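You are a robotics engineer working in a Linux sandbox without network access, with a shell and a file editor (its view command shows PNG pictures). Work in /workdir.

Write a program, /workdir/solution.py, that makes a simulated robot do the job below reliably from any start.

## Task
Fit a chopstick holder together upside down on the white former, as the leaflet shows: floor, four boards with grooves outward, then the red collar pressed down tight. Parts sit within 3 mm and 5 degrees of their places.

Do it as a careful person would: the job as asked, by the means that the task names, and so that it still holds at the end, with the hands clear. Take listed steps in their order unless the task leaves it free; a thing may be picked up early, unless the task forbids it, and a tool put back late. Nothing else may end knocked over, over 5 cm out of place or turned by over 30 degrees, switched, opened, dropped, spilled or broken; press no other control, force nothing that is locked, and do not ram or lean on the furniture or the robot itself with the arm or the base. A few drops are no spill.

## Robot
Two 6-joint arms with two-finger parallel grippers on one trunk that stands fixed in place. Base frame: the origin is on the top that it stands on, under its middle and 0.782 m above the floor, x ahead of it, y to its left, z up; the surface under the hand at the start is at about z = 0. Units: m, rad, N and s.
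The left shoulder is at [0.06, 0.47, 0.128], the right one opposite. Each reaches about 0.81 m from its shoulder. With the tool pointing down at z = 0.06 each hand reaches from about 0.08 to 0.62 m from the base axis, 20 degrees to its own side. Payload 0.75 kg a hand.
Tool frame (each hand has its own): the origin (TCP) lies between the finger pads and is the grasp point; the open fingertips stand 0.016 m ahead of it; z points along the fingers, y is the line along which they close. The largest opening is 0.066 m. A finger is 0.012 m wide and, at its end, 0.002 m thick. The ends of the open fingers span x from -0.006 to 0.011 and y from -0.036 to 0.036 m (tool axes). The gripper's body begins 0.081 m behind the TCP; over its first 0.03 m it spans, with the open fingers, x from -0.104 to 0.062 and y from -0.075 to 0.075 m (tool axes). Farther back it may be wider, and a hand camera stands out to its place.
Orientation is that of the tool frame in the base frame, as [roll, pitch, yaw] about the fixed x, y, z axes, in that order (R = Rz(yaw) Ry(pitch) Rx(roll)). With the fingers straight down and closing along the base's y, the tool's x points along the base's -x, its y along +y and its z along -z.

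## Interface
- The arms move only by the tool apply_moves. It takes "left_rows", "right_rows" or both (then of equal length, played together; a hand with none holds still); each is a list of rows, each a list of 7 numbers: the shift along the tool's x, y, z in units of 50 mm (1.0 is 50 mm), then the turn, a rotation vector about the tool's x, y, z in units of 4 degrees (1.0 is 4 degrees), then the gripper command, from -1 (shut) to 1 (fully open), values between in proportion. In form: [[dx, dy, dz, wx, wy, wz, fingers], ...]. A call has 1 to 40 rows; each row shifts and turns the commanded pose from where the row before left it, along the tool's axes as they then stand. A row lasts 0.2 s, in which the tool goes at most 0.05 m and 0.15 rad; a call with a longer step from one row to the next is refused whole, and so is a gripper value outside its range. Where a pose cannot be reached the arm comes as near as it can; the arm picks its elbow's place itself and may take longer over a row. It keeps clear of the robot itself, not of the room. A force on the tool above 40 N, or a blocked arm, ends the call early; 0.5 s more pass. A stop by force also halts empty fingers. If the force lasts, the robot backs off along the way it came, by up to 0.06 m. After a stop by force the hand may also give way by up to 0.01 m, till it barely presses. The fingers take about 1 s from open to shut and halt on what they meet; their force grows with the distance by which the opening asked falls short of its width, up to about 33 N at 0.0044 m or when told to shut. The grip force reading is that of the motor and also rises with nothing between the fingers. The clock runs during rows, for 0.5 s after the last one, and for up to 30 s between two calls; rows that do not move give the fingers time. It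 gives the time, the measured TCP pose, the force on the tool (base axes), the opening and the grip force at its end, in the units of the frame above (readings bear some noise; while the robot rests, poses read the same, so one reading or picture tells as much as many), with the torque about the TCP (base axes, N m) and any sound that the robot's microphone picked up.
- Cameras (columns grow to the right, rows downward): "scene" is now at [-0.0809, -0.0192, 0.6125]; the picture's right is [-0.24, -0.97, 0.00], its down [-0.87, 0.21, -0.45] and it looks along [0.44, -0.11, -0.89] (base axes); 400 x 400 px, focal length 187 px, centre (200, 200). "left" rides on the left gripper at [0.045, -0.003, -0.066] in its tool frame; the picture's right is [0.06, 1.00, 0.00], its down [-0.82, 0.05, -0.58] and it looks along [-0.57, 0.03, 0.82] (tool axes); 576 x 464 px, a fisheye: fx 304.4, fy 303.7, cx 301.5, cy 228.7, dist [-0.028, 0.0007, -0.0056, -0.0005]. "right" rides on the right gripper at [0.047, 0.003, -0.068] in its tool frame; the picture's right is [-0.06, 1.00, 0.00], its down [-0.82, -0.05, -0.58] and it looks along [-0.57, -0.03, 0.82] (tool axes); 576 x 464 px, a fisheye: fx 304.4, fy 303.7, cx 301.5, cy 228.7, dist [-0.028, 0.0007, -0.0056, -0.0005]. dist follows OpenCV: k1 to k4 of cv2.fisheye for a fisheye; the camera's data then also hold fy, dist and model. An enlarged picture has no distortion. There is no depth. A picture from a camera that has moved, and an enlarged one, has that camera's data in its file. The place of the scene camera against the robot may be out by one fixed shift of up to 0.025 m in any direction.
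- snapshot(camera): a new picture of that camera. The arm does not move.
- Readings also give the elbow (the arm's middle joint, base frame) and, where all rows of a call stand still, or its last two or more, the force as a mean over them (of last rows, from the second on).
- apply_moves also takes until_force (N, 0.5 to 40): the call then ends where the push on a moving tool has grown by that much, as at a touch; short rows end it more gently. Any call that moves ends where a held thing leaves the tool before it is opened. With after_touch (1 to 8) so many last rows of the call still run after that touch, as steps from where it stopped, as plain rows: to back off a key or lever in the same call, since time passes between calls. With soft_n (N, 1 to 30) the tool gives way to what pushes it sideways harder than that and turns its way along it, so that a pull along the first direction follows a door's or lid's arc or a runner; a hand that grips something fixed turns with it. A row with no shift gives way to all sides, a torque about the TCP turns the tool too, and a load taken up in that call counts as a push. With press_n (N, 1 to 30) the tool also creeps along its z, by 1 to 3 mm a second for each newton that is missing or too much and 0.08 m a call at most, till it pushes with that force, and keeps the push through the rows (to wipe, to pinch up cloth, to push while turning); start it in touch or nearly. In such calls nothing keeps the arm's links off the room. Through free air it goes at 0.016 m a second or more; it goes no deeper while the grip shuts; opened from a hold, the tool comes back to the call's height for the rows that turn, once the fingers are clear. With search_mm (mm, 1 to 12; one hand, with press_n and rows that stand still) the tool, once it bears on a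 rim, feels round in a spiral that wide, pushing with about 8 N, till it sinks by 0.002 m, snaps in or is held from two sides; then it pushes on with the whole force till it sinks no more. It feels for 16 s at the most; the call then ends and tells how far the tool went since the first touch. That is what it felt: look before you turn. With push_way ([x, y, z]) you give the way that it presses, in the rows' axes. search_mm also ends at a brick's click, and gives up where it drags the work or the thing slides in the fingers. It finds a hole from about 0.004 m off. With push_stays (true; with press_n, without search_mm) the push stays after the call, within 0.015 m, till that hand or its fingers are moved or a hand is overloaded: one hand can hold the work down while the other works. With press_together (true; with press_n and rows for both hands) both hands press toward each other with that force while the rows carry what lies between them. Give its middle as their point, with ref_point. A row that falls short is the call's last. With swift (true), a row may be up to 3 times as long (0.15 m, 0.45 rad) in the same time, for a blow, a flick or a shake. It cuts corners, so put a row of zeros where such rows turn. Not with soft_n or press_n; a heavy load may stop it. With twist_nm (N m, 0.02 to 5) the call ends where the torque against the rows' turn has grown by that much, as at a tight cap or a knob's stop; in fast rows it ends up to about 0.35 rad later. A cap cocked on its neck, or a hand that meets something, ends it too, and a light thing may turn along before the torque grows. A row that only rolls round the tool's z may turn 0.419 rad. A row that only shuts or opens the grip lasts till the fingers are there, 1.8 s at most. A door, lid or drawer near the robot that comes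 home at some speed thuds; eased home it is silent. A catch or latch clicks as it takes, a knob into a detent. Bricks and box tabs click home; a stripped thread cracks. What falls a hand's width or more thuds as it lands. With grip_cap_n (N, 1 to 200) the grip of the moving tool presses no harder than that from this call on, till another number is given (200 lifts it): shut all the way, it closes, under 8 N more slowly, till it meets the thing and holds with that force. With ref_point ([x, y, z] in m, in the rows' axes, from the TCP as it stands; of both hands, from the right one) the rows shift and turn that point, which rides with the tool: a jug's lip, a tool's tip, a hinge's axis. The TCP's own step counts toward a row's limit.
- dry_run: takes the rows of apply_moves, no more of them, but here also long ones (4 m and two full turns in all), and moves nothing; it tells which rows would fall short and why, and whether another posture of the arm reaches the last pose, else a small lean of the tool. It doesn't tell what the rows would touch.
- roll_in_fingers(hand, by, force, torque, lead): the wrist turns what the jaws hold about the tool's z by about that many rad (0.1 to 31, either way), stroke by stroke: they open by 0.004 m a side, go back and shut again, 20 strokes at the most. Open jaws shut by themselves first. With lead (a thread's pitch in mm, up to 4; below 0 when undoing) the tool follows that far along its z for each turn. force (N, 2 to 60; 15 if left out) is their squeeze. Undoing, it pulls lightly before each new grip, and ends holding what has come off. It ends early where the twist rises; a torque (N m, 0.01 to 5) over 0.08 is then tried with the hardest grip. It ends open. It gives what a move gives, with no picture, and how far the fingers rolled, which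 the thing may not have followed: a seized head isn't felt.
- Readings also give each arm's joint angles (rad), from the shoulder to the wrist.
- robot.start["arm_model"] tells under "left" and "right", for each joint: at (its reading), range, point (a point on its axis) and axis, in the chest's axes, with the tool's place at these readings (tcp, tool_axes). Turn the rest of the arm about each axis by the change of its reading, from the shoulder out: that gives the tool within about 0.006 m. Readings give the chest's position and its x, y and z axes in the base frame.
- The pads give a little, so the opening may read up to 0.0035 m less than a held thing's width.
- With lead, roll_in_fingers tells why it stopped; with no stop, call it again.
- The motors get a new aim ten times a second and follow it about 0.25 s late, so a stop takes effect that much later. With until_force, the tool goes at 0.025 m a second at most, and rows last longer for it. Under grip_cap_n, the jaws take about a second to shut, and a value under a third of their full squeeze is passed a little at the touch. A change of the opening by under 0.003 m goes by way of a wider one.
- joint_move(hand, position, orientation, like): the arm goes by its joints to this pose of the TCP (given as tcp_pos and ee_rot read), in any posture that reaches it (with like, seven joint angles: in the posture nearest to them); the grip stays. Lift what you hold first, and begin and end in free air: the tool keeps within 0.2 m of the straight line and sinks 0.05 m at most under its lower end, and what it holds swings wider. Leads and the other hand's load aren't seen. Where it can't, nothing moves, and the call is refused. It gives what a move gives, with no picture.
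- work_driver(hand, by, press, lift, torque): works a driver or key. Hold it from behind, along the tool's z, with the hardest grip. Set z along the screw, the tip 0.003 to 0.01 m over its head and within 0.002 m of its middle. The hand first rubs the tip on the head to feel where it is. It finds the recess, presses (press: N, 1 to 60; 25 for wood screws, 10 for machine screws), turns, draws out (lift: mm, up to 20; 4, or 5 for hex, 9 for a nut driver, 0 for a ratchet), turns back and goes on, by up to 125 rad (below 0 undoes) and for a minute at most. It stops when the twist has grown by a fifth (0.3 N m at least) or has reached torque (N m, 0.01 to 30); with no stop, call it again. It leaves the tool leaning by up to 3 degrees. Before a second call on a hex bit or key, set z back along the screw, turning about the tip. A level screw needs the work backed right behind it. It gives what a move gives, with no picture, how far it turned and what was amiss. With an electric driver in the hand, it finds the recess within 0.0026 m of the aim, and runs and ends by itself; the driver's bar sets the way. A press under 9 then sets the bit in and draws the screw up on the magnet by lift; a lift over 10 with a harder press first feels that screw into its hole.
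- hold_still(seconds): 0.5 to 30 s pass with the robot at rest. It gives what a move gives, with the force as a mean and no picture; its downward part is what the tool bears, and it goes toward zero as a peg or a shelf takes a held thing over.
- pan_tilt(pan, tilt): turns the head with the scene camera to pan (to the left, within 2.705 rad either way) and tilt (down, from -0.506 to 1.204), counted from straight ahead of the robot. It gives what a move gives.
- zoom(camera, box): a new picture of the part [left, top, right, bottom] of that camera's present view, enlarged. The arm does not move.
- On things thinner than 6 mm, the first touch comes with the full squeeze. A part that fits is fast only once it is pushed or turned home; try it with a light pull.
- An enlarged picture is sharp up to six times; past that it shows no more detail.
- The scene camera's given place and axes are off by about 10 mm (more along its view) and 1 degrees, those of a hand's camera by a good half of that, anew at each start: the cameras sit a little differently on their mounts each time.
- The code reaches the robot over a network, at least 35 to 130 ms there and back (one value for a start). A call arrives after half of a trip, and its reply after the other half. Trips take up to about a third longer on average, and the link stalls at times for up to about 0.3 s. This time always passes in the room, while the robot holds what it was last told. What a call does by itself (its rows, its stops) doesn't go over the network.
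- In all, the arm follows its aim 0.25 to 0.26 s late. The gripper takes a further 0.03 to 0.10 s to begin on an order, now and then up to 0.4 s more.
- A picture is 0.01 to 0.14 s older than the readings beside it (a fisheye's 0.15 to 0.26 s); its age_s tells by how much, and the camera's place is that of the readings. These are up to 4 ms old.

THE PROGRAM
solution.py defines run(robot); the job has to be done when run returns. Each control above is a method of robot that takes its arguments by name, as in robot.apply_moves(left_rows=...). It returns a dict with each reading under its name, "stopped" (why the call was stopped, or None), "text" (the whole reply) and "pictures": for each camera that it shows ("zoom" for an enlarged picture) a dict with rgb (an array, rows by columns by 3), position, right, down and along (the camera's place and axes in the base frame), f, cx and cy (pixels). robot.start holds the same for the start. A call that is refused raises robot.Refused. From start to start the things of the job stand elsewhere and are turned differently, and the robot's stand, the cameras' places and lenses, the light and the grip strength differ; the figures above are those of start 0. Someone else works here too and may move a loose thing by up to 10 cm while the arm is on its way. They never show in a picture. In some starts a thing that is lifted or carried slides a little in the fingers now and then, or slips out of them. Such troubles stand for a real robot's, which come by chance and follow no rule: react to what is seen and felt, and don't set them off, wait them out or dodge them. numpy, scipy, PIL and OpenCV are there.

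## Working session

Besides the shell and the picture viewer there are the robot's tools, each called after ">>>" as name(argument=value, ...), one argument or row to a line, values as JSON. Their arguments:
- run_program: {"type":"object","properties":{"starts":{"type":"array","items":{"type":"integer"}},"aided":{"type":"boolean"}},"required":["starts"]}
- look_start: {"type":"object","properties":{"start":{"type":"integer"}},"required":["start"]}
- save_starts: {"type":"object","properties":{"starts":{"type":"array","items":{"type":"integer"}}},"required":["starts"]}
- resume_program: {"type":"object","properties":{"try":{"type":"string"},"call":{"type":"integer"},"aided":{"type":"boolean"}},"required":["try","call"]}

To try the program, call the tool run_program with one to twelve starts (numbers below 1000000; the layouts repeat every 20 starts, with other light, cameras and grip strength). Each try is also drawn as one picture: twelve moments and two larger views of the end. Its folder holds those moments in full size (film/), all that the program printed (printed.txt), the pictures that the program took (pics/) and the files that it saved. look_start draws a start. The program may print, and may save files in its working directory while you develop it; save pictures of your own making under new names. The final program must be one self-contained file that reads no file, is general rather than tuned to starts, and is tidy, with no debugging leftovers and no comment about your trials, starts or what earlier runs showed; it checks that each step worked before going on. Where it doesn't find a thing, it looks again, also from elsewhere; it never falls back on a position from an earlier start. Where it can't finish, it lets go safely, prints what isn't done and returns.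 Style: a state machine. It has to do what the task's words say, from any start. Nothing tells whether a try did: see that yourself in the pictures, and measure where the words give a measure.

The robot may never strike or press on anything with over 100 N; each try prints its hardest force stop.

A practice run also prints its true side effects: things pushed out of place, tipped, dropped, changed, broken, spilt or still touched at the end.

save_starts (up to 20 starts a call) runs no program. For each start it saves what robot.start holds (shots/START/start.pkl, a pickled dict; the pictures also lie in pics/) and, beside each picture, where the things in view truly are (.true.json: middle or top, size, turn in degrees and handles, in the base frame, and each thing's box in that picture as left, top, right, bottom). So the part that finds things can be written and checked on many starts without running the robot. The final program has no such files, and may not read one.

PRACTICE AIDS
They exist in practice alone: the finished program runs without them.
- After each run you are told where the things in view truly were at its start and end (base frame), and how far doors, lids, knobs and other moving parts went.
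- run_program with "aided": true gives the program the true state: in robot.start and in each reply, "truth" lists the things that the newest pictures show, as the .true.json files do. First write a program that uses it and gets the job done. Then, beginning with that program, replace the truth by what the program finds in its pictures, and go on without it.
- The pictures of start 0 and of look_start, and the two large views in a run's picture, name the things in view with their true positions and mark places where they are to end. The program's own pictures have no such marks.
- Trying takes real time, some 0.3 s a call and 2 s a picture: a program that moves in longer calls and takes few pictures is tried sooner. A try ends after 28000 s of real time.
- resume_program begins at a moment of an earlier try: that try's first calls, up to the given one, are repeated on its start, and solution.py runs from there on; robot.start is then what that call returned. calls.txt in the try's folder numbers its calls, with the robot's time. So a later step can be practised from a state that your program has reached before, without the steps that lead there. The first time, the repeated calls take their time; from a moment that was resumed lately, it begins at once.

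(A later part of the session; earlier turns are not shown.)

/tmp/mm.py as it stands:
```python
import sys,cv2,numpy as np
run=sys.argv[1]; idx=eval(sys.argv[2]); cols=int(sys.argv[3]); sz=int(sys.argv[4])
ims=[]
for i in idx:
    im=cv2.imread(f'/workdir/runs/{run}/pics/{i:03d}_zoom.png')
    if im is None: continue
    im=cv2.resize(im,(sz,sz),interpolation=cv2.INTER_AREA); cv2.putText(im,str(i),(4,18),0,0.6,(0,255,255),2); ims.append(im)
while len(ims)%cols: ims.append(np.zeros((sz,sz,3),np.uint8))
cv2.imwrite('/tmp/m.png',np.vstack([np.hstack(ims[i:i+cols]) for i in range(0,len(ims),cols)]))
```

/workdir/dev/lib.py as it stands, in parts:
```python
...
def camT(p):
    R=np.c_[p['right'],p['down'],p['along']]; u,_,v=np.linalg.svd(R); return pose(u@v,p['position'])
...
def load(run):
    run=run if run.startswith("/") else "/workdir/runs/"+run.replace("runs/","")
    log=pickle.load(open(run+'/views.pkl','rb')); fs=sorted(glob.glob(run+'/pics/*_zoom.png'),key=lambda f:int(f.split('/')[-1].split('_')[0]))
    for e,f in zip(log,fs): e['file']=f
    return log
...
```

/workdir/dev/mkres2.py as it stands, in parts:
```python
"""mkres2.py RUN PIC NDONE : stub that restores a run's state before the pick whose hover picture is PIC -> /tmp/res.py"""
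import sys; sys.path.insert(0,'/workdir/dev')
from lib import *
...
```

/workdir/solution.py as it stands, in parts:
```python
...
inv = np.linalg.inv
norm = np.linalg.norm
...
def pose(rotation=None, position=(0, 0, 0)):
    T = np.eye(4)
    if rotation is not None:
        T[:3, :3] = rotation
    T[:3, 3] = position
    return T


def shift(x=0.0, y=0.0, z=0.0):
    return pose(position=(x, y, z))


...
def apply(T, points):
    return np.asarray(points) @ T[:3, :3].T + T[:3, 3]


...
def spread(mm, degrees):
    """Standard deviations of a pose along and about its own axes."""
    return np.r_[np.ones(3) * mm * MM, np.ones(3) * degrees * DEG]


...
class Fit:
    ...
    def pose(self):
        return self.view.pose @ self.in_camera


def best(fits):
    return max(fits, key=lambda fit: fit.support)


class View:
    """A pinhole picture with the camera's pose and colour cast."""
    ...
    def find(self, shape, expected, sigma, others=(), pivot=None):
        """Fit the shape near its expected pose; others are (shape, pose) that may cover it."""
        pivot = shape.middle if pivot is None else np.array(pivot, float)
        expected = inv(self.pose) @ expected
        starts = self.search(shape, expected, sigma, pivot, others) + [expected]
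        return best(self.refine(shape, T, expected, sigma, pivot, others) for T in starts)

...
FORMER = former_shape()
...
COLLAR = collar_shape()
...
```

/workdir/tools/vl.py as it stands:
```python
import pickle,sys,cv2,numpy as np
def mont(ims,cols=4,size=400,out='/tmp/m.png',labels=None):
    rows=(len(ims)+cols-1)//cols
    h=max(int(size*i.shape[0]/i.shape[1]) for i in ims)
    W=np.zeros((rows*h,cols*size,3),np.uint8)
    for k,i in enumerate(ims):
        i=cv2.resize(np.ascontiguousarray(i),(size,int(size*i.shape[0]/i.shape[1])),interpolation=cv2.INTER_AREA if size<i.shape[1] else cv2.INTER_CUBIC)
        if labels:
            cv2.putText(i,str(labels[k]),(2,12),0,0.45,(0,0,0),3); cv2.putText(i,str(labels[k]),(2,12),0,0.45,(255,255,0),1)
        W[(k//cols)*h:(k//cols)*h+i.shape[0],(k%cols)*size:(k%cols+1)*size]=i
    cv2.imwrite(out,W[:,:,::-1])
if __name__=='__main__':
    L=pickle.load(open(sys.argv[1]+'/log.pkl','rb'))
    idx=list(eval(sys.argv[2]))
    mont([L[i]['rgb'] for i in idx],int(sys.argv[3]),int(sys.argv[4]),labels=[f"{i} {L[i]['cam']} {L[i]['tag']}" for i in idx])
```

View /tmp/m.png

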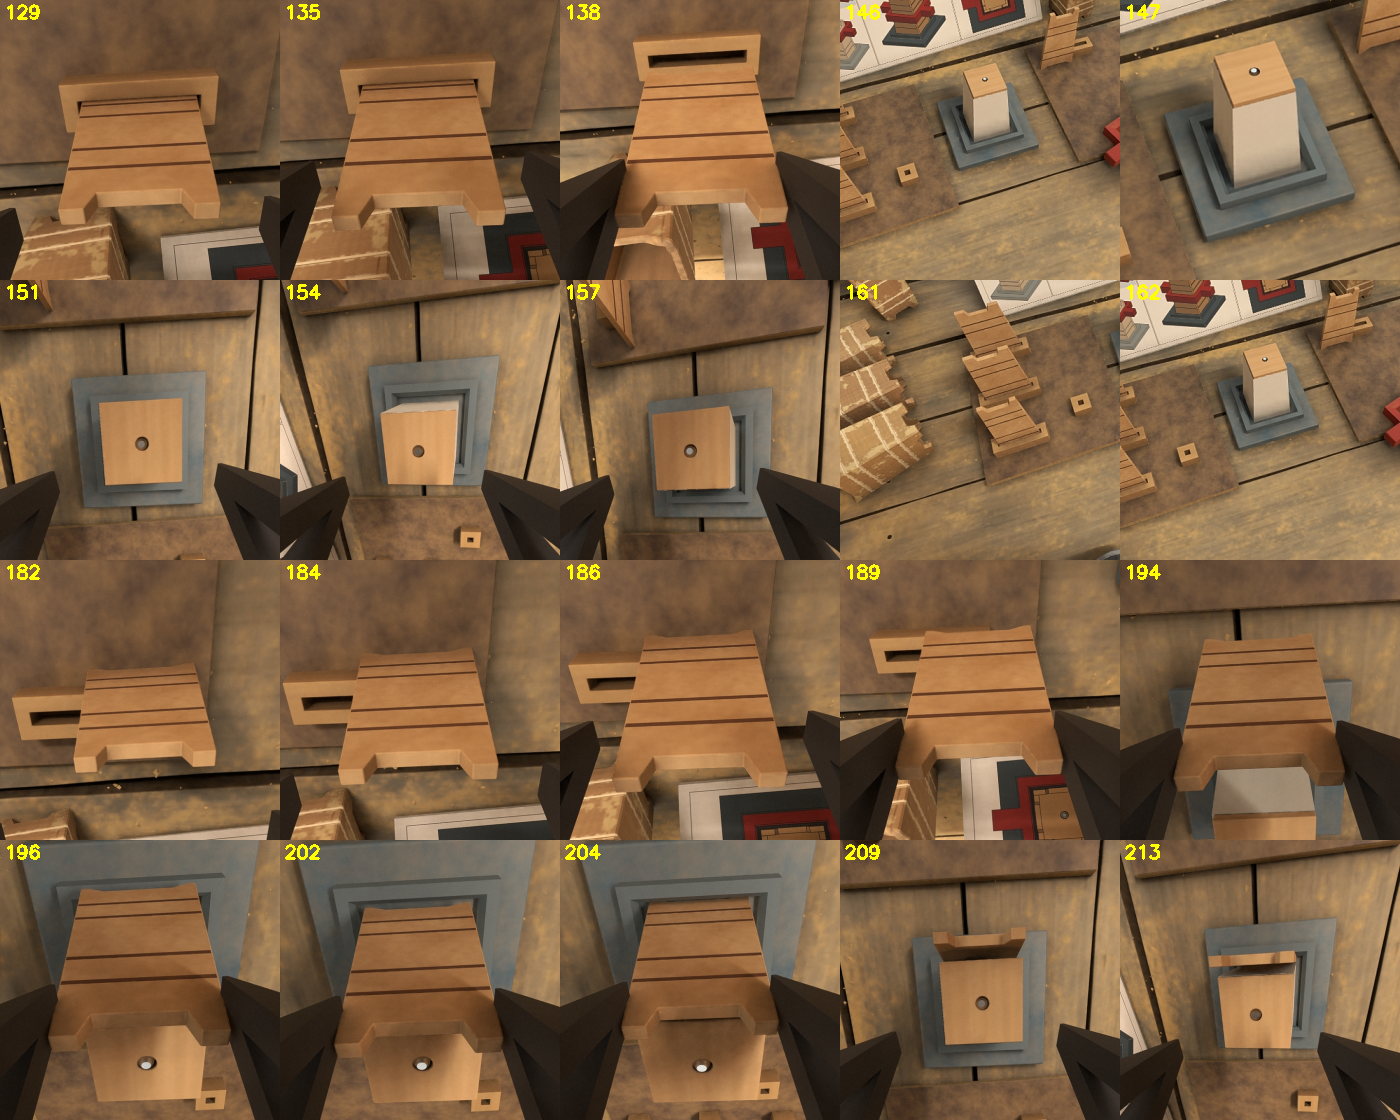

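```bash
cd /workdir && python3 /tmp/mm.py 050_start815 "[59,60,461,462,466,469,470,471,472,475]" 5 280; cp /tmp/m.png /tmp/a.png; python3 /tmp/mm.py 050_start817 "[460,464,471,473,475,477,484,487,490,494]" 5 280; python3 -c "
import cv2,numpy as np
cv2.imwrite('/tmp/m2.png',np.vstack([cv2.imread('/tmp/a.png'),cv2.imread('/tmp/m.png')]))"; tail -32 runs/050_start817/calls.txt | tr '\n' ';'; echo; grep -n "COLLAR_[A-Z]* *[=,]" solution.py | head; grep -n "def gauge_collar" -A50 solution.py
```

```text
416 641.6 s apply_moves;417 641.8 s zoom;418 643.4 s apply_moves;419 644.4 s apply_moves;420 645.4 s apply_moves;421 647.2 s apply_moves;422 648.5 s apply_moves;423 648.6 s zoom;424 650.8 s apply_moves;425 650.9 s zoom;426 653.8 s apply_moves;427 653.8 s zoom;428 656.2 s apply_moves;429 656.3 s zoom;430 657.9 s apply_moves;431 659.5 s apply_moves;432 661.1 s apply_moves;433 662.5 s apply_moves;434 663.5 s joint_move;435 665.5 s apply_moves;436 665.6 s zoom;437 668.7 s joint_move;438 672.4 s apply_moves;439 672.4 s zoom;440 673.6 s joint_move;441 675.9 s apply_moves;442 675.9 s zoom;443 677.1 s joint_move;444 679.3 s apply_moves;445 679.4 s zoom;446 680.7 s joint_move;447 686.3 s apply_moves;
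464:COLLAR_HEIGHT = 18 * MM
1074:COLLAR_KIND = Kind(COLLAR, 2, shift(z=TRAY_TOP), [], square(39, 18), [
1080:COLLAR_BOTTOM = 61.8 * MM  # where it has wedged the boards tight
1094:            + [Step("collar", COLLAR_KIND, shift(z=COLLAR_BOTTOM) @ turn("z", -np.pi / 2))])
1847:    def gauge_collar(self):
1848-        """Measure the collar's height from the side; it is pressed till it is tight."""
1849-        arm, collar, seen = self.right, self.collar, []
1850-        for azimuth in (250, 270, 290):
1851-            goal = self.former @ turn("z", azimuth * DEG) @ fingers_at((130, 0, 155), 35)
1852-            if not arm.reaches(goal):
1853-                continue
1854-            arm.travel(goal)
1855-            view = self.hand_view(arm, apply(self.former, FORMER.points), 0.03)
1856-            former = view.find(FORMER, self.former, spread(2, [0.4, 0.4, 0.6]), self.assembly()[1:])
1857-            fit = view.find(COLLAR, former.pose @ collar.seat, spread([0.01, 0.01, 4], 1.5),
1858-                            self.assembly(former.pose, but=collar))
1859-            if min(former.support, fit.support) > 0.6:
1860-                seen.append(to_twist(inv(former.pose @ collar.seat) @ fit.pose))
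1861-        if not seen:
1862-            raise Trouble("the collar is not to be seen from the side")
1863-        collar.seen = collar.seat @ from_twist(np.median(seen, axis=0))
1864-        tight = collar.miss[2] < (0.5 if collar.pushes else 0) * MM
1865-        return State.FINISH if tight or collar.pushes == len(PRESS_FORCES) else State.PRESS_COLLAR
1866-
1867-    def press_collar(self):
1868-        """Straddle the boards and press on both sides of the collar, while the head watches it sink."""
1869-        arm, collar = self.right, self.collar
1870-        seat, most_force = self.former @ collar.seat, PRESS_FORCES[collar.pushes]
1871-        touch = (self.former @ shift(z=collar.seen[2, 3] + COLLAR_HEIGHT)
1872-                 @ turn("z", (270, 180)[collar.pushes % 2] * DEG) @ fingers_at((0, 0, 0), 0))
1873-        others = self.assembly(but=collar) + [(HAND, shift(z=z) @ touch) for z in (0, 0.02)]
1874-        stroke = max(np.clip(collar.miss[2] - 0.1 * MM, 0.3 * MM, 0.7 * MM), collar.miss[2] - 1 * MM)
1875-        collar.pushes += 1
1876-
1877-        def height():
1878-            view = self.rig.look("scene", apply(seat, COLLAR.points), 0.02)
1879-            return apply(view.find(COLLAR, seat, spread([0.01, 0.01, 4], 1.5), others).pose, COLLAR.middle)[2]
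1880-
1881-        arm.travel(shift(z=0.06) @ touch)
1882-        arm.settle(shift(z=0.06) @ touch)
1883-        arm.move(shift(z=0.016) @ touch, step=6 * MM, rest=8)
1884-        idle, tight = arm.reading("ft_force")[2], height() - stroke
1885-        arm.move(shift(z=0.006) @ touch, step=3 * MM)
1886-        for _ in range(50):
1887-            arm.send([shift(z=-0.8 * MM) @ arm.aim], rest=4)
1888-            if height() < tight or arm.reading("ft_force")[2] - idle > most_force:
1889-                break
1890-        arm.move(shift(z=0.07) @ touch, step=6 * MM)
1891-        return State.REVIEW
1892-
1893-    def recover(self):
1894-        """Find out what the hands still hold, get them into free air, and go on from there."""
1895-        for arm in self.arms:
1896-            if arm.has_lost_load:
1897-                self.lost_at = apply(arm.load_pose, arm.load.shape.middle)[:2]
```

View /tmp/m2.png

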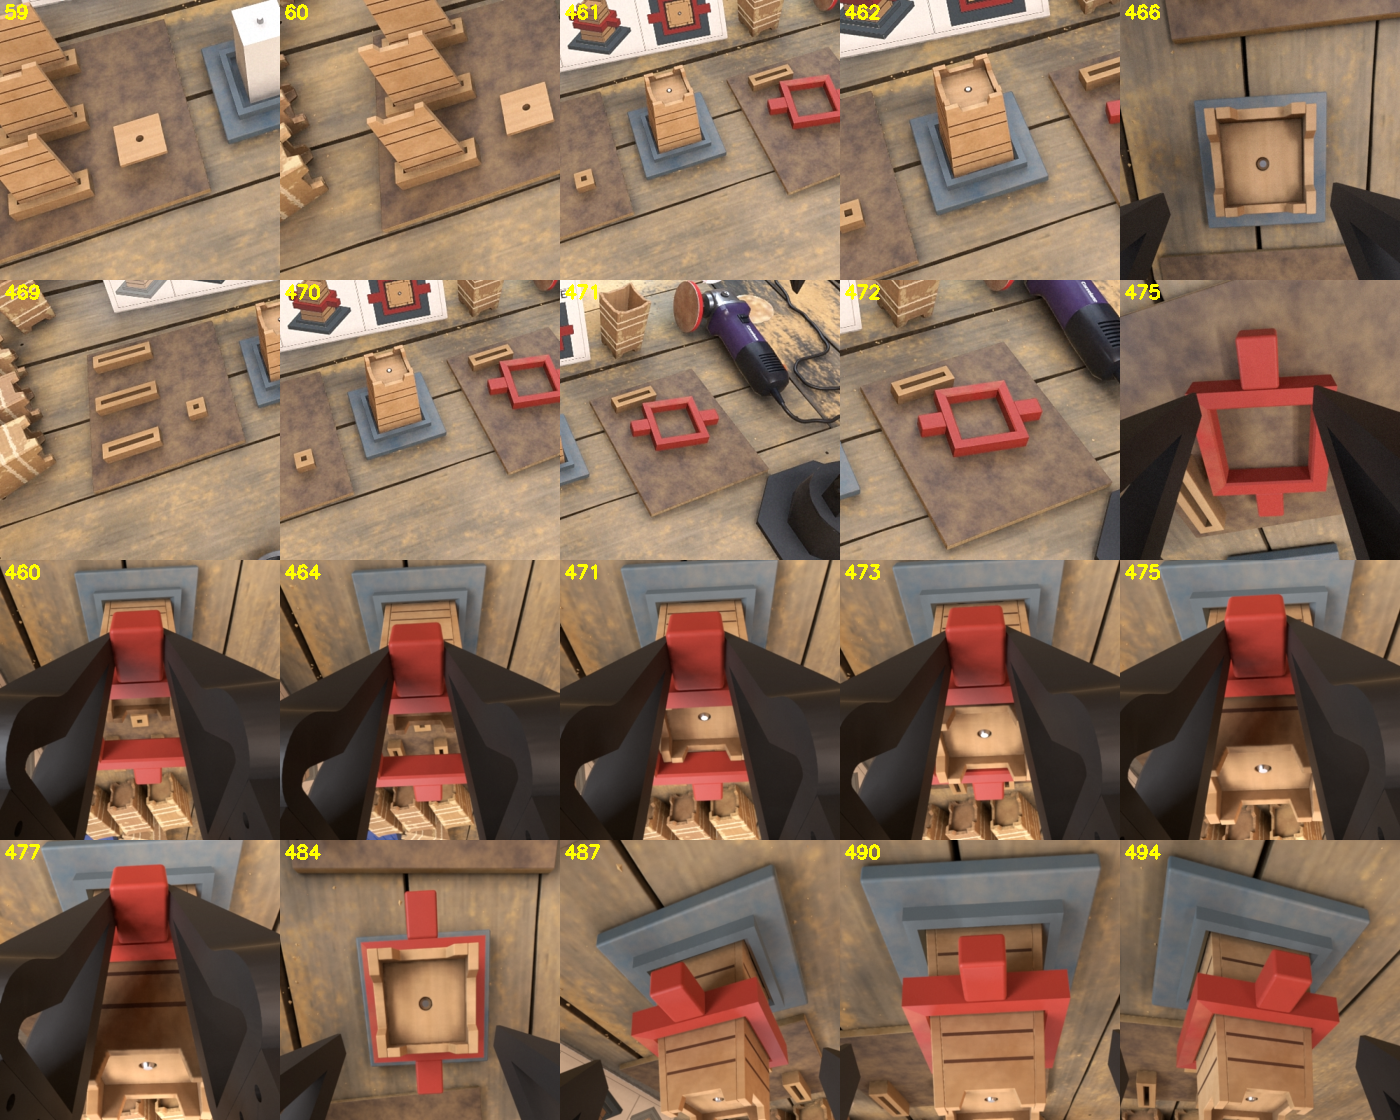

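```bash
cd /workdir && grep -n "def place_collar" -A48 solution.py; grep -n "PRESS_FORCES" solution.py; grep -n "def review" -A50 solution.py; grep -n "class Step" -A32 solution.py
```

```text
1751:    def place_collar(self):
1752-        """Slide the collar down over the boards; its dipped side first draws in any that stand off."""
1753-        arm, step = self.right, self.collar
1754-        x, y = sum(board.seat[:2, 0] * board.stands_off for board in self.boards)
1755-
1756-        def at(offset, z, dip):
1757-            return (shift(x * offset * MM, y * offset * MM, z * MM)
1758-                    @ from_twist(np.array([0, 0, 0, -y, x, 0]) * dip * DEG) @ pose(step.seat[:3, :3]))
1759-
1760-        arm.travel(arm.holding(self.former @ at(0, 158, 0)))
1761-        former = self.align(arm, at(6, 148, 9), [(0, 0, 0)])
1762-        arm.bring(former @ at(6, 135, 9), [(0, 0, 0)])
1763-        arm.carry(former @ at(-1.5, 135, 9), former @ at(-1.5, 128, 4), step=2 * MM)
1764-        for place in (at(-1, 122, 0), at(0, 110, 0), at(0, 85, 0), at(0, 68, 0)):
1765-            arm.carry(former @ place, step=3 * MM)
1766-            former = self.locate(arm)
1767-            seen = inv(former) @ arm.load_pose
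1768-            if seen[2, 3] > place[2, 3] + 5 * MM or tilt_of(seen) > 5 * DEG:
1769-                self.put_down(arm)
1770-                raise Trouble("the collar caught on a board")
1771-        arm.carry(former @ shift(z=2 * MM) @ step.seat, step=2 * MM)
1772-        self.let_go(arm)
1773-        step.seen = step.seat
1774-        return State.REVIEW
1775-
1776-    def review(self):
1777-        """Look down on the former and see where each part is; that decides what comes next."""
1778-        unseen = [step for step in self.steps
1779-                  if step.seen is not None or step.went_missing or step is self.step and self.dropped]
1780-        if self.floor in unseen and self.boards[0] in unseen:
1781-            unseen.remove(self.floor)
1782-        for eye in REVIEW_EYES:
1783-            view = self.view_from(self.right, apply(self.former, eye), apply(self.former, square(58, 130)))
1784-            fit = view and view.find(FORMER, self.former, spread([1.2, 1.2, 0.5], [0.2, 0.2, 0.6]),
1785-                                     self.assembly()[1:])
1786-            if not fit or fit.support < 0.45:
1787-                raise Trouble("the former is not where it was")
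1788-            self.former_seen = fit.pose if apart(fit.pose, self.former) < 4 * MM else self.former
1789-            unseen = [step for step in unseen if not self.sees_in_place(view, step)]
1790-            if not unseen:
1791-                break
1792-        self.dropped = self.dropped and bool(unseen)
1793-        for step in (step for step in unseen if step.seen is not None):
1794-            step.seen, step.went_missing, step.pushes = None, True, 0
1795-            self.dropped, self.lost_at = True, self.former[:2, 3]
1796-        if self.collar.seen is None and self.board_to_lean():
1797-            return State.LEAN_BOARD
1798-        if self.left.load:
1799-            return State.HAND_OVER
1113:PRESS_FORCES = (9, 12, 16, 22, 28)  # the most, in N, for each press on the collar
1865:        return State.FINISH if tight or collar.pushes == len(PRESS_FORCES) else State.PRESS_COLLAR
1870:        seat, most_force = self.former @ collar.seat, PRESS_FORCES[collar.pushes]
1776:    def review(self):
1777-        """Look down on the former and see where each part is; that decides what comes next."""
1778-        unseen = [step for step in self.steps
1779-                  if step.seen is not None or step.went_missing or step is self.step and self.dropped]
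1780-        if self.floor in unseen and self.boards[0] in unseen:
1781-            unseen.remove(self.floor)
1782-        for eye in REVIEW_EYES:
1783-            view = self.view_from(self.right, apply(self.former, eye), apply(self.former, square(58, 130)))
1784-            fit = view and view.find(FORMER, self.former, spread([1.2, 1.2, 0.5], [0.2, 0.2, 0.6]),
1785-                                     self.assembly()[1:])
1786-            if not fit or fit.support < 0.45:
1787-                raise Trouble("the former is not where it was")
1788-            self.former_seen = fit.pose if apart(fit.pose, self.former) < 4 * MM else self.former
1789-            unseen = [step for step in unseen if not self.sees_in_place(view, step)]
1790-            if not unseen:
1791-                break
1792-        self.dropped = self.dropped and bool(unseen)
1793-        for step in (step for step in unseen if step.seen is not None):
1794-            step.seen, step.went_missing, step.pushes = None, True, 0
1795-            self.dropped, self.lost_at = True, self.former[:2, 3]
1796-        if self.collar.seen is None and self.board_to_lean():
1797-            return State.LEAN_BOARD
1798-        if self.left.load:
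1799-            return State.HAND_OVER
1800-        return State.SURVEY if unseen else State.PICK if self.step else State.GAUGE_COLLAR
1801-
1802-    def sees_in_place(self, view, step):
1803-        """Note the part's pose if the picture shows it in its place, or so that a push gets it there."""
1804-        shape, seat = step.kind.shape, self.former_seen @ step.seat
1805-        others = self.assembly(self.former_seen, but=step)
1806-        if step.kind.is_board:
1807-            fit = best(view.find(shape, seat @ turn("y", lean * DEG), spread([0.4, 1.5, 1], [0.5, 2, 0.7]),
1808-                                 others, (0, 0, 0)) for lean in (0, 3, 9, 15, 21))
1809-        elif step is self.collar:
1810-            fit = best(view.find(shape, shift(z=z * MM) @ seat, spread([0.7, 0.7, 4], 2), others) for z in (0, 10))
1811-        else:
1812-            fit = view.find(shape, seat, spread([0.8, 0.8, 1.5], 3), others)
1813-        miss = to_twist(inv(seat) @ fit.pose)
1814-        limits = spread([3, 3, 20], 8) if step is self.collar else spread(3, [4, 25 if step.kind.is_board else 4, 4])
1815-        red, _, blue = np.median(view.colours(apply(fit.pose, step.kind.top)), axis=0)
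1816-        if fit.support < 0.62 or red < 1.2 * blue or (np.abs(miss) > limits).any():
1817-            return False
1818-        step.seen = step.seat @ from_twist(miss)
1819-        return True
1820-
1821-    def board_to_lean(self):
1822-        """A board that stands off, wide ones first; one that keeps standing upright is left to the collar."""
1823-        for board, opposite in zip(self.boards[::-1], (self.boards[k] for k in (2, 3, 0, 1))):
1824-            if board.stands_off and board.pushes < (8 if board.miss[4] > 4.5 * DEG or opposite.stands_off else 3):
1825-                return board
1826-        return None
1021:class Step:
1022-    """A place on the former, and where the part in it was last seen (both in the former's frame)."""
1023-    name: str
1024-    kind: Kind
1025-    seat: np.ndarray
1026-    seen: np.ndarray = None
1027-    went_missing: bool = False
1028-    pushes: int = 0
1029-
1030-    @property
1031-    def miss(self):
1032-        """The twist from the seat to the part, about the part's middle."""
1033-        middle = shift(*self.kind.shape.middle)
1034-        return to_twist(inv(self.seat @ middle) @ self.seen @ middle)
1035-
1036-    @property
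1037-    def stands_off(self):
1038-        """Whether a board is there but does not lean on the former."""
1039-        return self.seen is not None and self.miss[4] > 1.3 * DEG
1040-
1041-    @property
1042-    def seated(self):
1043-        return self.seen is not None and norm(self.miss[:3]) < 3 * MM and norm(self.miss[3:]) < 5 * DEG
1044-
1045-
1046-def board_kind(shape):
1047-    def holds(hand, x, z, lean, side):
1048-        width = 2 * (shape.points[:, 1].max() - TAPER * z * MM)
1049-        return [Hold(hand, turn("z", np.pi * behind) @ fingers_at((x, 0, z), lean, side), width,
1050-                     lean < 10 and not behind, behind) for behind in (False, True)]
1051-
1052-    def from_a_face(hand, z):
1053-        leans = [(62, -1), (80, -1), (45, -1), (62, 1), (90, 1), (100, -1), (45, 1), (110, 1), (120, -1)]
```

```bash
cd /workdir && cat dev/lib.py | head -50; cat runs/050_start817/pics/490_zoom.json; echo; grep -n "^class View" -A42 solution.py; grep -n "    def look" -A32 solution.py; sed -n 1893,1946p solution.py
```

```text
import sys,glob,pickle,time,json
sys.path[:0]=['/workdir/tools']
from vl import mont
for _f in sorted(glob.glob('/workdir/src/[0-9]*.py')): exec(compile(open(_f).read(),_f,'exec'))
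np.set_printoptions(suppress=True,linewidth=200,precision=2)
def sh(T):
    v=to_twist(T); return ' '.join('%7.2f'%a for a in np.r_[v[:3]*1e3,np.degrees(v[3:])])
def camT(p):
    R=np.c_[p['right'],p['down'],p['along']]; u,_,v=np.linalg.svd(R); return pose(u@v,p['position'])
def toolT(st,h): return pose(Rotation.from_euler('xyz',st[h+'_ee_rot']).as_matrix(),st[h+'_tcp_pos'])
def draw(view,shape,Tc,others=(),im=None,s=2,col=(0,255,0),most=200):
    if im is None: im=cv2.resize(view.rgb,None,fx=s,fy=s,interpolation=cv2.INTER_CUBIC)
    u=view.pixels(apply(Tc,shape.points[view.visible(shape,Tc,others,most)]))
    for q in u: cv2.circle(im,tuple(int(x) for x in np.round(((q+.5)*s-.5)*8)),8*s,col,-1,cv2.LINE_AA,3)
    return im
def fit_geometry(build,g,views,Ts,fixed=(),reaches=(8,6,5,4,3,3,2),extra=None):
    """build(**g mm) -> (edges, lines, pieces)"""
    names=[k for k in g if k not in fixed]; g=dict(g)
    for r in reaches:
        S=Shape(*build(**g)); E=np.array(list(build(**g)[0])+list(build(**g)[1]),float)
        s=norm(S.points-E[S.owner,0],axis=1)/norm(E[S.owner,1]-E[S.owner,0],axis=1)
        dP=[]
        for k in names:
            b=build(**{**g,k:g[k]+1e-3}); d=(np.array(list(b[0])+list(b[1]),float)-E)/1e-3
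            dP.append(d[S.owner,0]*(1-s[:,None])+d[S.owner,1]*s[:,None])
        dP=np.array(dP); A=[];y=[];w=[]
        for i,(v,T) in enumerate(zip(views,Ts)):
            idx=v.visible(S,T,(),500); u,n,_=v.normals(T,S.points[idx],S.ways[idx]); o,c=v.edge_offsets(u,n,S.dark[idx],r)
            J=v.jacobian(T,S.points[idx],n); a=np.zeros((len(idx),len(names)+6*len(views)))
            a[:,:len(names)]=np.einsum('kij,ij->ik',dP[:,idx],J[:,:3]); a[:,len(names)+6*i:len(names)+6*i+6]=J*[1e-3,1e-3,1e-3,.02,.02,.02]
            A.append(a);y.append(o);w.append(np.clip(c/.025-.4,0,1))
        A=np.vstack(A);y=np.concatenate(y);w=np.concatenate(w); x=np.zeros(A.shape[1])
        for _ in range(10):
            W=w/(1+((y-A@x)/(r/3))**2); x=np.linalg.solve(A.T@(A*W[:,None])+np.eye(len(x))*.3,A.T@(W*y))
        for k,d in zip(names,x): g[k]+=d
        Ts=[T@from_twist(x[len(names)+6*i:len(names)+6*i+6]*[1e-3,1e-3,1e-3,.02,.02,.02]) for i,T in enumerate(Ts)]
    print({k:round(float(v),2) for k,v in g.items()},'med',np.median(abs(y-A@x)[w>.5]).round(2))
    return g,Ts
from PIL import Image
def load(run):
    run=run if run.startswith("/") else "/workdir/runs/"+run.replace("runs/","")
    log=pickle.load(open(run+'/views.pkl','rb')); fs=sorted(glob.glob(run+'/pics/*_zoom.png'),key=lambda f:int(f.split('/')[-1].split('_')[0]))
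    for e,f in zip(log,fs): e['file']=f
    return log
def view_of(e):
    rgb=np.array(Image.open(e['file']).convert('RGB')) if 'png' not in e else cv2.imdecode(e['png'],1)
    return View(dict(rgb=rgb,f=e['f'],cx=e['cx'],cy=e['cy']),e['pose'],e['cam'],e['joints'])
{"position": [0.315, -0.364, 0.1955], "right": [-0.9968, 0.0794, 0.0072], "down": [0.037, 0.3816, 0.9236], "along": [0.0707, 0.9209, -0.3833], "f": 818.0, "cx": 316.8, "cy": 538.5, "age_s": 0.211}
154:class View:
155-    """A pinhole picture with the camera's pose and colour cast."""
156-
157-    BINS = 8
158-
159-    def __init__(self, picture, camera_pose, camera="scene", joints=None, cast=1.0):
160-        self.camera, self.joints, self.cast = camera, joints, cast
161-        self.rgb = np.asarray(picture["rgb"], np.uint8)
162-        self.f = picture["f"]
163-        self.centre = np.array([picture["cx"], picture["cy"]]) - 0.5
164-        self.pose = camera_pose
165-        self.size = np.array(self.rgb.shape[1::-1])
166-        self.smooth = cv2.GaussianBlur(self.rgb.astype(np.float32), (0, 0), 1.0)
167-        blacked_out = cv2.blur(self.smooth.max(2), (25, 25)) < 7
168-        self.masked = cv2.dilate(blacked_out.astype(np.uint8), np.ones((45, 45)))
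169-        self._edges = None
170-        self._maps = {}
171-
172-    def pixels(self, in_camera):
173-        return in_camera[..., :2] / np.maximum(in_camera[..., 2:], 1e-3) * self.f + self.centre
174-
175-    def project(self, points):
176-        return self.pixels(apply(inv(self.pose), points))
177-
178-    def on_level(self, pixels, z):
179-        """The points at height z that the pixels show."""
180-        pixels = np.atleast_2d(pixels)
181-        rays = np.c_[(pixels - self.centre) / self.f, np.ones(len(pixels))] @ self.pose[:3, :3].T
182-        return self.pose[:3, 3] + rays * (z - self.pose[2, 3]) / np.minimum(rays[:, 2:], -1e-3)
183-
184-    def mask(self, corners, margin=5):
185-        """Leave out the part of the picture that a convex body covers."""
186-        hull = cv2.convexHull(np.clip(self.project(corners), -3e4, 3e4).astype(np.int32))
187-        cv2.fillConvexPoly(self.masked, hull, 1)
188-        cv2.polylines(self.masked, [hull], True, 1, 2 * margin)
189-        self._edges, self._maps = None, {}
190-
191-    def free(self, pixels):
192-        inside = ((pixels > 4) & (pixels < self.size - 5)).all(-1)
193-        u = np.clip(pixels, 0, self.size - 1).astype(int)
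194-        return inside & (self.masked[u[..., 1], u[..., 0]] == 0)
195-
196-    def colours(self, points):
914:    def look(self, camera, points, margin=0.06):
915-        """An enlarged picture of these points, with the camera's true pose."""
916-        arm = self.arms.get(camera)
917-        expected = self.calibration.camera(camera, arm and arm.joints)
918-        box = self.box(camera, apply(inv(expected), np.atleast_2d(points)), margin)
919-        picture = self.robot.zoom(camera=camera, box=box)["pictures"]["zoom"]
920-        q = arm and arm.linkage.joints(self.stated_pose(picture) @ inv(self.calibration.mounts[camera]))
921-        cast = np.median(self.whites[camera] or [1.0], axis=0)
922-        return View(picture, self.calibration.camera(camera, q), camera, q, cast)
923-
924-    def tool_in(self, view):
925-        """The pose of the hand that took the picture."""
926-        return view.pose @ inv(self.calibration.mount(view.camera))
927-
928-    def mask_fingers(self, view):
929-        for piece in finger_shape(self.arms[view.camera].opening).pieces:
930-            view.mask(apply(self.tool_in(view), piece))
931-        return view
932-
933-    def learn(self, thing, fit):
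934-        """Calibrate on a sighting; the former's white top also tells the camera's colour cast."""
935-        if thing == "former":
936-            white = np.median(fit.view.colours(apply(fit.pose, circle(15, 114))), axis=0) * fit.view.cast
937-            self.whites[fit.view.camera].append(white / white.mean())
938-        self.calibration.add(thing, fit)
939-        fit.view.pose = self.calibration.camera(fit.view.camera, fit.view.joints)
940-
941-
942-# ---------------------------------------------------------------- where parts rest, belong and are held
943-
944-def fingers_at(point, lean, camera_side=1):
945-    """The tool with its fingertips at a point (mm), leaning toward +x, its camera on side +x or -x."""
946-    return (shift(*np.array(point) * MM) @ turn("y", lean * DEG) @ turn("z", np.pi * (camera_side > 0))
--
1250:    def looks_like(self, kind, fit):
1251-        """Whether the colours inside the outline suit this kind of part."""
1252-        if kind is COLLAR_KIND:
1253-            red, green, _ = np.median(fit.view.colours(apply(fit.pose, square(39, 18))), axis=0)
1254-            return red > 1.55 * green
1255-        if kind is FLOOR_KIND:
1256-            face = fit.view.colours(apply(fit.pose, np.r_[circle(9, 4), circle(17, 4)])).mean(1)
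1257-            hole = fit.view.colours(apply(fit.pose, circle(2, 4))).mean(1)
1258-            tone = np.median(face)
1259-            return (np.mean(np.abs(face - tone) < 0.15 * tone) > 0.8 and np.abs(hole - tone).max() > 0.2 * tone
1260-                    and not self.is_framed_in_red(fit))
1261-        red, green, blue = fit.view.colours(apply(fit.pose, block([0], (-15, 0, 15), (48, 66, 84, 100)))).T
1262-        return np.mean((red > 1.4 * blue) & (green > 1.1 * blue)) > 0.6
1263-
1264-    @staticmethod
1265-    def right_way_round(kind, fit, others):
1266-        """The fitted pose with its z up or, for a board, the grooves on the side where the picture has them."""
1267-        T, half_turn = fit.pose, turn("z", np.pi)
1268-        if not kind.is_board:
1269-            return T if T[2, 2] > 0 else T @ shift(z=2 * kind.shape.middle[2]) @ turn("x", np.pi)
1270-        toward, away = T, T @ half_turn
1271-        if apply(inv(T), fit.view.pose[:3, 3])[0] < 0:
1272-            toward, away = fit.view.find(kind.shape, away, spread(3, 2), others).pose, T
1273-        return toward if fit.view.shows_lines(kind.shape, toward, others) else away
1274-
1275-    def is_taken(self, shape, T):
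1276-        """Whether something known is in the way of a part with this pose."""
1277-        middle = apply(T, shape.middle)
1278-        return any(norm(apply(P, other.middle) - middle) < (8 if COLLAR in (shape, other) else 20) * MM
1279-                   for other, P in self.obstacles() if other not in (FORMER, RACK, PEDESTAL))
1280-
1281-    def is_scenery(self, shape, T):
1282-        """Whether something was dropped, but the head sees this place as it was at first."""
    def recover(self):
        """Find out what the hands still hold, get them into free air, and go on from there."""
        for arm in self.arms:
            if arm.has_lost_load:
                self.lost_at = apply(arm.load_pose, arm.load.shape.middle)[:2]
                arm.load, self.dropped = None, True
        self.retries += 1
        for arm, other in (self.arms, self.arms[::-1]):
            if other.load and apart(arm.pose, other.pose) < 0.12:
                self.withdraw(arm)
        for arm in sorted(self.arms, key=lambda arm: -arm.pose[2, 3]):
            if not arm.load:
                self.park(arm)
                arm.grip(WIDEST)
        if len(self.calibrated) < 2:
            return State.CALIBRATE
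        for arm in (arm for arm in self.arms if arm.load):
            if self.retries > (4 if self.step.kind.is_board else 2):
                self.put_down(arm)
                break
            arm.rise(0.03, 5 * MM)
            self.measure_load(arm)
            return State.HAND_OVER if self.step.kind.is_board and self.retries > 1 else self.next_for_load(arm)
        with suppress(Trouble):
            self.find_former()
        self.loose = []
        return State.REVIEW

    def put_down(self, arm):
        """Put the load back where it was taken; a board that was passed over goes on the ledge."""
        load = arm.load
        self.retries = 0
        place = load.origin
        if arm is self.right and load.shape in (NARROW, WIDE) and tilt_of(place) < 30 * DEG:
            place = self.former @ beside_former(-np.pi / 2, 57 * MM)
        arm.travel(arm.holding(shift(z=0.03) @ place))
        arm.bring(shift(z=0.022) @ place, [(0, 0, 0)])
        arm.carry(place, step=4 * MM)
        self.let_go(arm)

    def finish(self):
        for arm in (self.right, self.left):
            for action in (self.put_down, self.let_go, self.park, self.park):
                try:
                    if arm.load or action == self.park:
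                        action(arm)
                except self.faults as trouble:
                    print(f"Trouble while clearing the {arm.name} hand: {trouble}")
        undone = [step.name for step in self.steps if not step.seated]
        print(f"Not in place: {', '.join(undone)}." if undone else "The holder is fitted together.")


def run(robot):
    Job(robot).run()
```

```bash
cd /workdir && cat > dev/endgauge.py <<'E'
"""endgauge.py RUN... : collar height from the last three side pictures of final-build runs"""
import sys; sys.path.insert(0,'/workdir/dev')
from lib import *
for run in sys.argv[1:]:
    fs=sorted(glob.glob(run+'/pics/*_zoom.png'),key=lambda f:int(f.split('/')[-1].split('_')[0]))
    metas=[json.load(open(f[:-3]+'json')) for f in fs]
    kinds=''.join('S' if m['position'][2]>.55 else 'h' for m in metas[-34:])
    steps=plan() if 'plan' in globals() else None
    out=[]
    for f,m,az in zip(fs[-3:],metas[-3:],(250,270,290)):
        C=camT(m); v=View(dict(rgb=np.array(Image.open(f).convert('RGB')),f=m['f'],cx=m['cx'],cy=m['cy']),C,'right')
        ray=C[:3,:3]@np.r_[(np.array([288,288])-v.centre)/v.f,1]; ray/=norm(ray)
        p=C[:3,3]+ray*(0.06-C[2,3])/ray[2]
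        cands=[]
        for dx in (-.008,0,.008):
            for dy in (-.02,-.01,0,.01,.02):
                F=shift(p[0]+dx,p[1]+dy,0)
                asm=[(s.kind.shape,F@s.seat) for s in steps]
                c=v.find(COLLAR,F@steps[-1].seat,spread(10,5),[(FORMER,F)]+asm[:-1]); cands.append(c)
        c=best(cands); F=c.pose@inv(steps[-1].seat)
        fo=best(v.find(FORMER,F,spread(a,b),[(s.kind.shape,F@s.seat) for s in steps]) for a,b in ((2,1),(4,2)))
        F=fo.pose; fo=v.find(FORMER,F,spread(2,[.4,.4,.6]),[(s.kind.shape,F@s.seat) for s in steps]); F=fo.pose
        c=v.find(COLLAR,F@steps[-1].seat,spread([.01,.01,4],1.5),[(FORMER,F)]+[(s.kind.shape,F@s.seat) for s in steps[:-1]])
        out.append((apply(inv(F)@c.pose,COLLAR.middle)[2]*1e3,fo.support,c.support))
    print(run[-12:],kinds,'median %.2f'%np.median([o[0] for o in out]),' '.join('%.2f(%.2f %.2f)'%o for o in out),flush=True)
E
sed -n 1078,1096p solution.py
```

```text
BOARD_ENDS = np.array([[0, 0, 0], [0, 0, 0.1]])
COLLAR_BOTTOM = 61.8 * MM  # where it has wedged the boards tight


def beside_former(azimuth, radius, z=PLATE_TOP):
    """An upright board in the former's frame, grooves outward."""
    return turn("z", azimuth) @ shift(radius, 0, z)


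def leaflet_steps():
    boards = [("right narrow", NARROW_KIND, 270), ("left narrow", NARROW_KIND, 90),
              ("near wide", WIDE_KIND, 180), ("far wide", WIDE_KIND, 360)]
    return ([Step("floor", FLOOR_KIND, shift(z=FORMER_TOP) @ turn("z", -np.pi / 2))]
            + [Step(f"{name} board", kind, beside_former(azimuth * DEG, 32.3 * MM) @ turn("y", -TAPER))
               for name, kind, azimuth in boards]
            + [Step("collar", COLLAR_KIND, shift(z=COLLAR_BOTTOM) @ turn("z", -np.pi / 2))])
```

```bash
cd /workdir && sed -i "s/steps=plan() if 'plan' in globals() else None/steps=leaflet_steps()/" dev/endgauge.py && timeout 550 python3 dev/endgauge.py runs/049_start8* runs/050_start8*
```

```text
049_start800 hhhhhhhhhhhhhhhhhhhhhhSSSSSSSShhhh median 68.33 66.17(0.71 0.48) 71.02(0.71 0.86) 68.33(0.76 0.59)
049_start801 hhhhhhhhhhhhhhhhhhhhhSSSSSSSSShhhh median 70.49 70.09(0.76 0.77) 70.90(0.73 0.86) 70.49(0.67 0.75)
049_start802 hhhhhhhhhhhhhhhhhhhSSSSSSSSSSShhhh median 70.91 71.00(0.77 0.80) 70.91(0.80 0.89) 70.34(0.76 0.77)
049_start803 hhhhhhhhhhhhhhhhhhhhhSSSSSSSSShhhh median 70.84 70.84(0.74 0.71) 71.21(0.73 0.86) 70.68(0.65 0.75)
049_start804 hhhhhhhhhhhhhhhhhhhhhhSSSSSSSShhhh median 70.91 70.91(0.74 0.78) 71.35(0.71 0.78) 70.51(0.75 0.65)
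049_start805 hhhhhhhhhhhhhhhhhhhhhhSSSSSSSShhhh median 70.40 70.40(0.75 0.80) 71.38(0.72 0.79) 69.70(0.71 0.74)
049_start806 hhhhhhhhhhhhhhhhhhhhhhhSSSSSSShhhh median 70.68 70.47(0.71 0.72) 71.27(0.73 0.88) 70.68(0.76 0.78)
049_start807 hhhhhhhhhhhhhhhhhhhhhhhSSSSSSShhhh median 70.55 70.55(0.82 0.78) 71.23(0.72 0.86) 70.05(0.65 0.81)
049_start808 ShhhSSSShhhhhhhhhhhhhhSSSSSSSShhhh median 70.24 69.80(0.72 0.65) 70.42(0.72 0.91) 70.24(0.72 0.59)
049_start809 hhhhhhhhhhhhhhhhhhhhhSSSSSSSSShhhh median 70.88 70.75(0.81 0.75) 71.56(0.72 0.80) 70.88(0.63 0.67)
049_start810 hhhhhhhhhhhhhhhhhhhhSSSSSSSSSShhhh median 70.62 70.54(0.82 0.79) 71.36(0.73 0.80) 70.62(0.65 0.87)
049_start811 hhhhhhhhhhhhhhhhhhhhSSSSSSSSSShhhh median 70.55 70.55(0.78 0.76) 70.84(0.71 0.87) 70.48(0.66 0.75)
050_start812 hhhhhhhhhhhhhhhhhhhhhhhhhhhhhhhhhh median 70.45 70.45(0.74 0.80) 70.89(0.74 0.87) 70.37(0.73 0.69)
050_start813 hhhhhhhhhhhhhhhhhhhhSSSSSSSSSShhhh median 70.82 70.39(0.81 0.77) 71.21(0.72 0.82) 70.82(0.72 0.71)
050_start814 hhhhhhhhhhhhhhhhhhhhSSSSSSSSSShhhh median 70.21 70.21(0.76 0.80) 71.30(0.73 0.79) 69.24(0.72 0.72)
050_start815 SShSSSShhhhhhhhhhhhhhSSSSSSSSShhhh median 70.36 69.75(0.70 0.69) 70.66(0.75 0.89) 70.36(0.69 0.71)
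050_start816 SSSShhhhhhhhhhhhhhhSSSSSSSSSSShhhh median 70.89 70.89(0.73 0.79) 70.92(0.76 0.89) 70.43(0.77 0.78)
050_start817 hhhhhhhhhhhSShhhSSSShhhhhhhhhhhhhh median 70.36 70.36(0.68 0.78) 70.83(0.71 0.86) 70.20(0.62 0.73)
050_start818 hhhhhhhhhhhhhhhhhhhhhSSSSSSSSShhhh median 70.69 70.40(0.72 0.73) 70.98(0.73 0.88) 70.69(0.73 0.71)
050_start819 hhhhhhhhhhhhhhhhhhhhhSSSSSSSSShhhh median 71.01 71.12(0.74 0.78) 71.01(0.72 0.80) 70.36(0.65 0.71)
```

```bash
cd /workdir && cat runs/050_start812/pics/000_scene.json; echo; tail -42 runs/050_start812/calls.txt | tr '\n' ';'; echo; idx=$(ls runs/050_start812/pics/*_zoom.png | tail -10 | sed 's/.*\///; s/_zoom.png//' | tr '\n' ','); python3 /tmp/mm.py 050_start812 "[$idx]" 5 280
```

```text
{"position": [-0.077, -0.0158, 0.6149], "right": [-0.1872, -0.9823, 0.0], "down": [-0.8617, 0.1642, -0.4801], "along": [0.4717, -0.0899, -0.8772], "f": 177.2, "cx": 200.0, "cy": 200.0, "age_s": 0.044}
352 547.4 s apply_moves;353 547.5 s zoom;354 549.6 s apply_moves;355 550.6 s joint_move;356 554.4 s apply_moves;357 554.4 s zoom;358 556.1 s apply_moves;359 557.1 s apply_moves;360 558.0 s apply_moves;361 559.0 s apply_moves;362 559.0 s zoom;363 560.6 s apply_moves;364 561.6 s apply_moves;365 562.5 s apply_moves;366 563.6 s apply_moves;367 565.3 s apply_moves;368 566.7 s apply_moves;369 566.7 s zoom;370 569.2 s apply_moves;371 569.2 s zoom;372 572.2 s apply_moves;373 572.2 s zoom;374 574.5 s apply_moves;375 574.6 s zoom;376 576.3 s apply_moves;377 577.7 s apply_moves;378 579.2 s apply_moves;379 580.6 s apply_moves;380 581.4 s joint_move;381 583.1 s apply_moves;382 583.2 s zoom;383 585.9 s joint_move;384 589.5 s apply_moves;385 589.5 s zoom;386 590.7 s joint_move;387 592.8 s apply_moves;388 592.9 s zoom;389 594.0 s joint_move;390 596.2 s apply_moves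;391 596.2 s zoom;392 597.4 s joint_move;393 603.0 s apply_moves;
```

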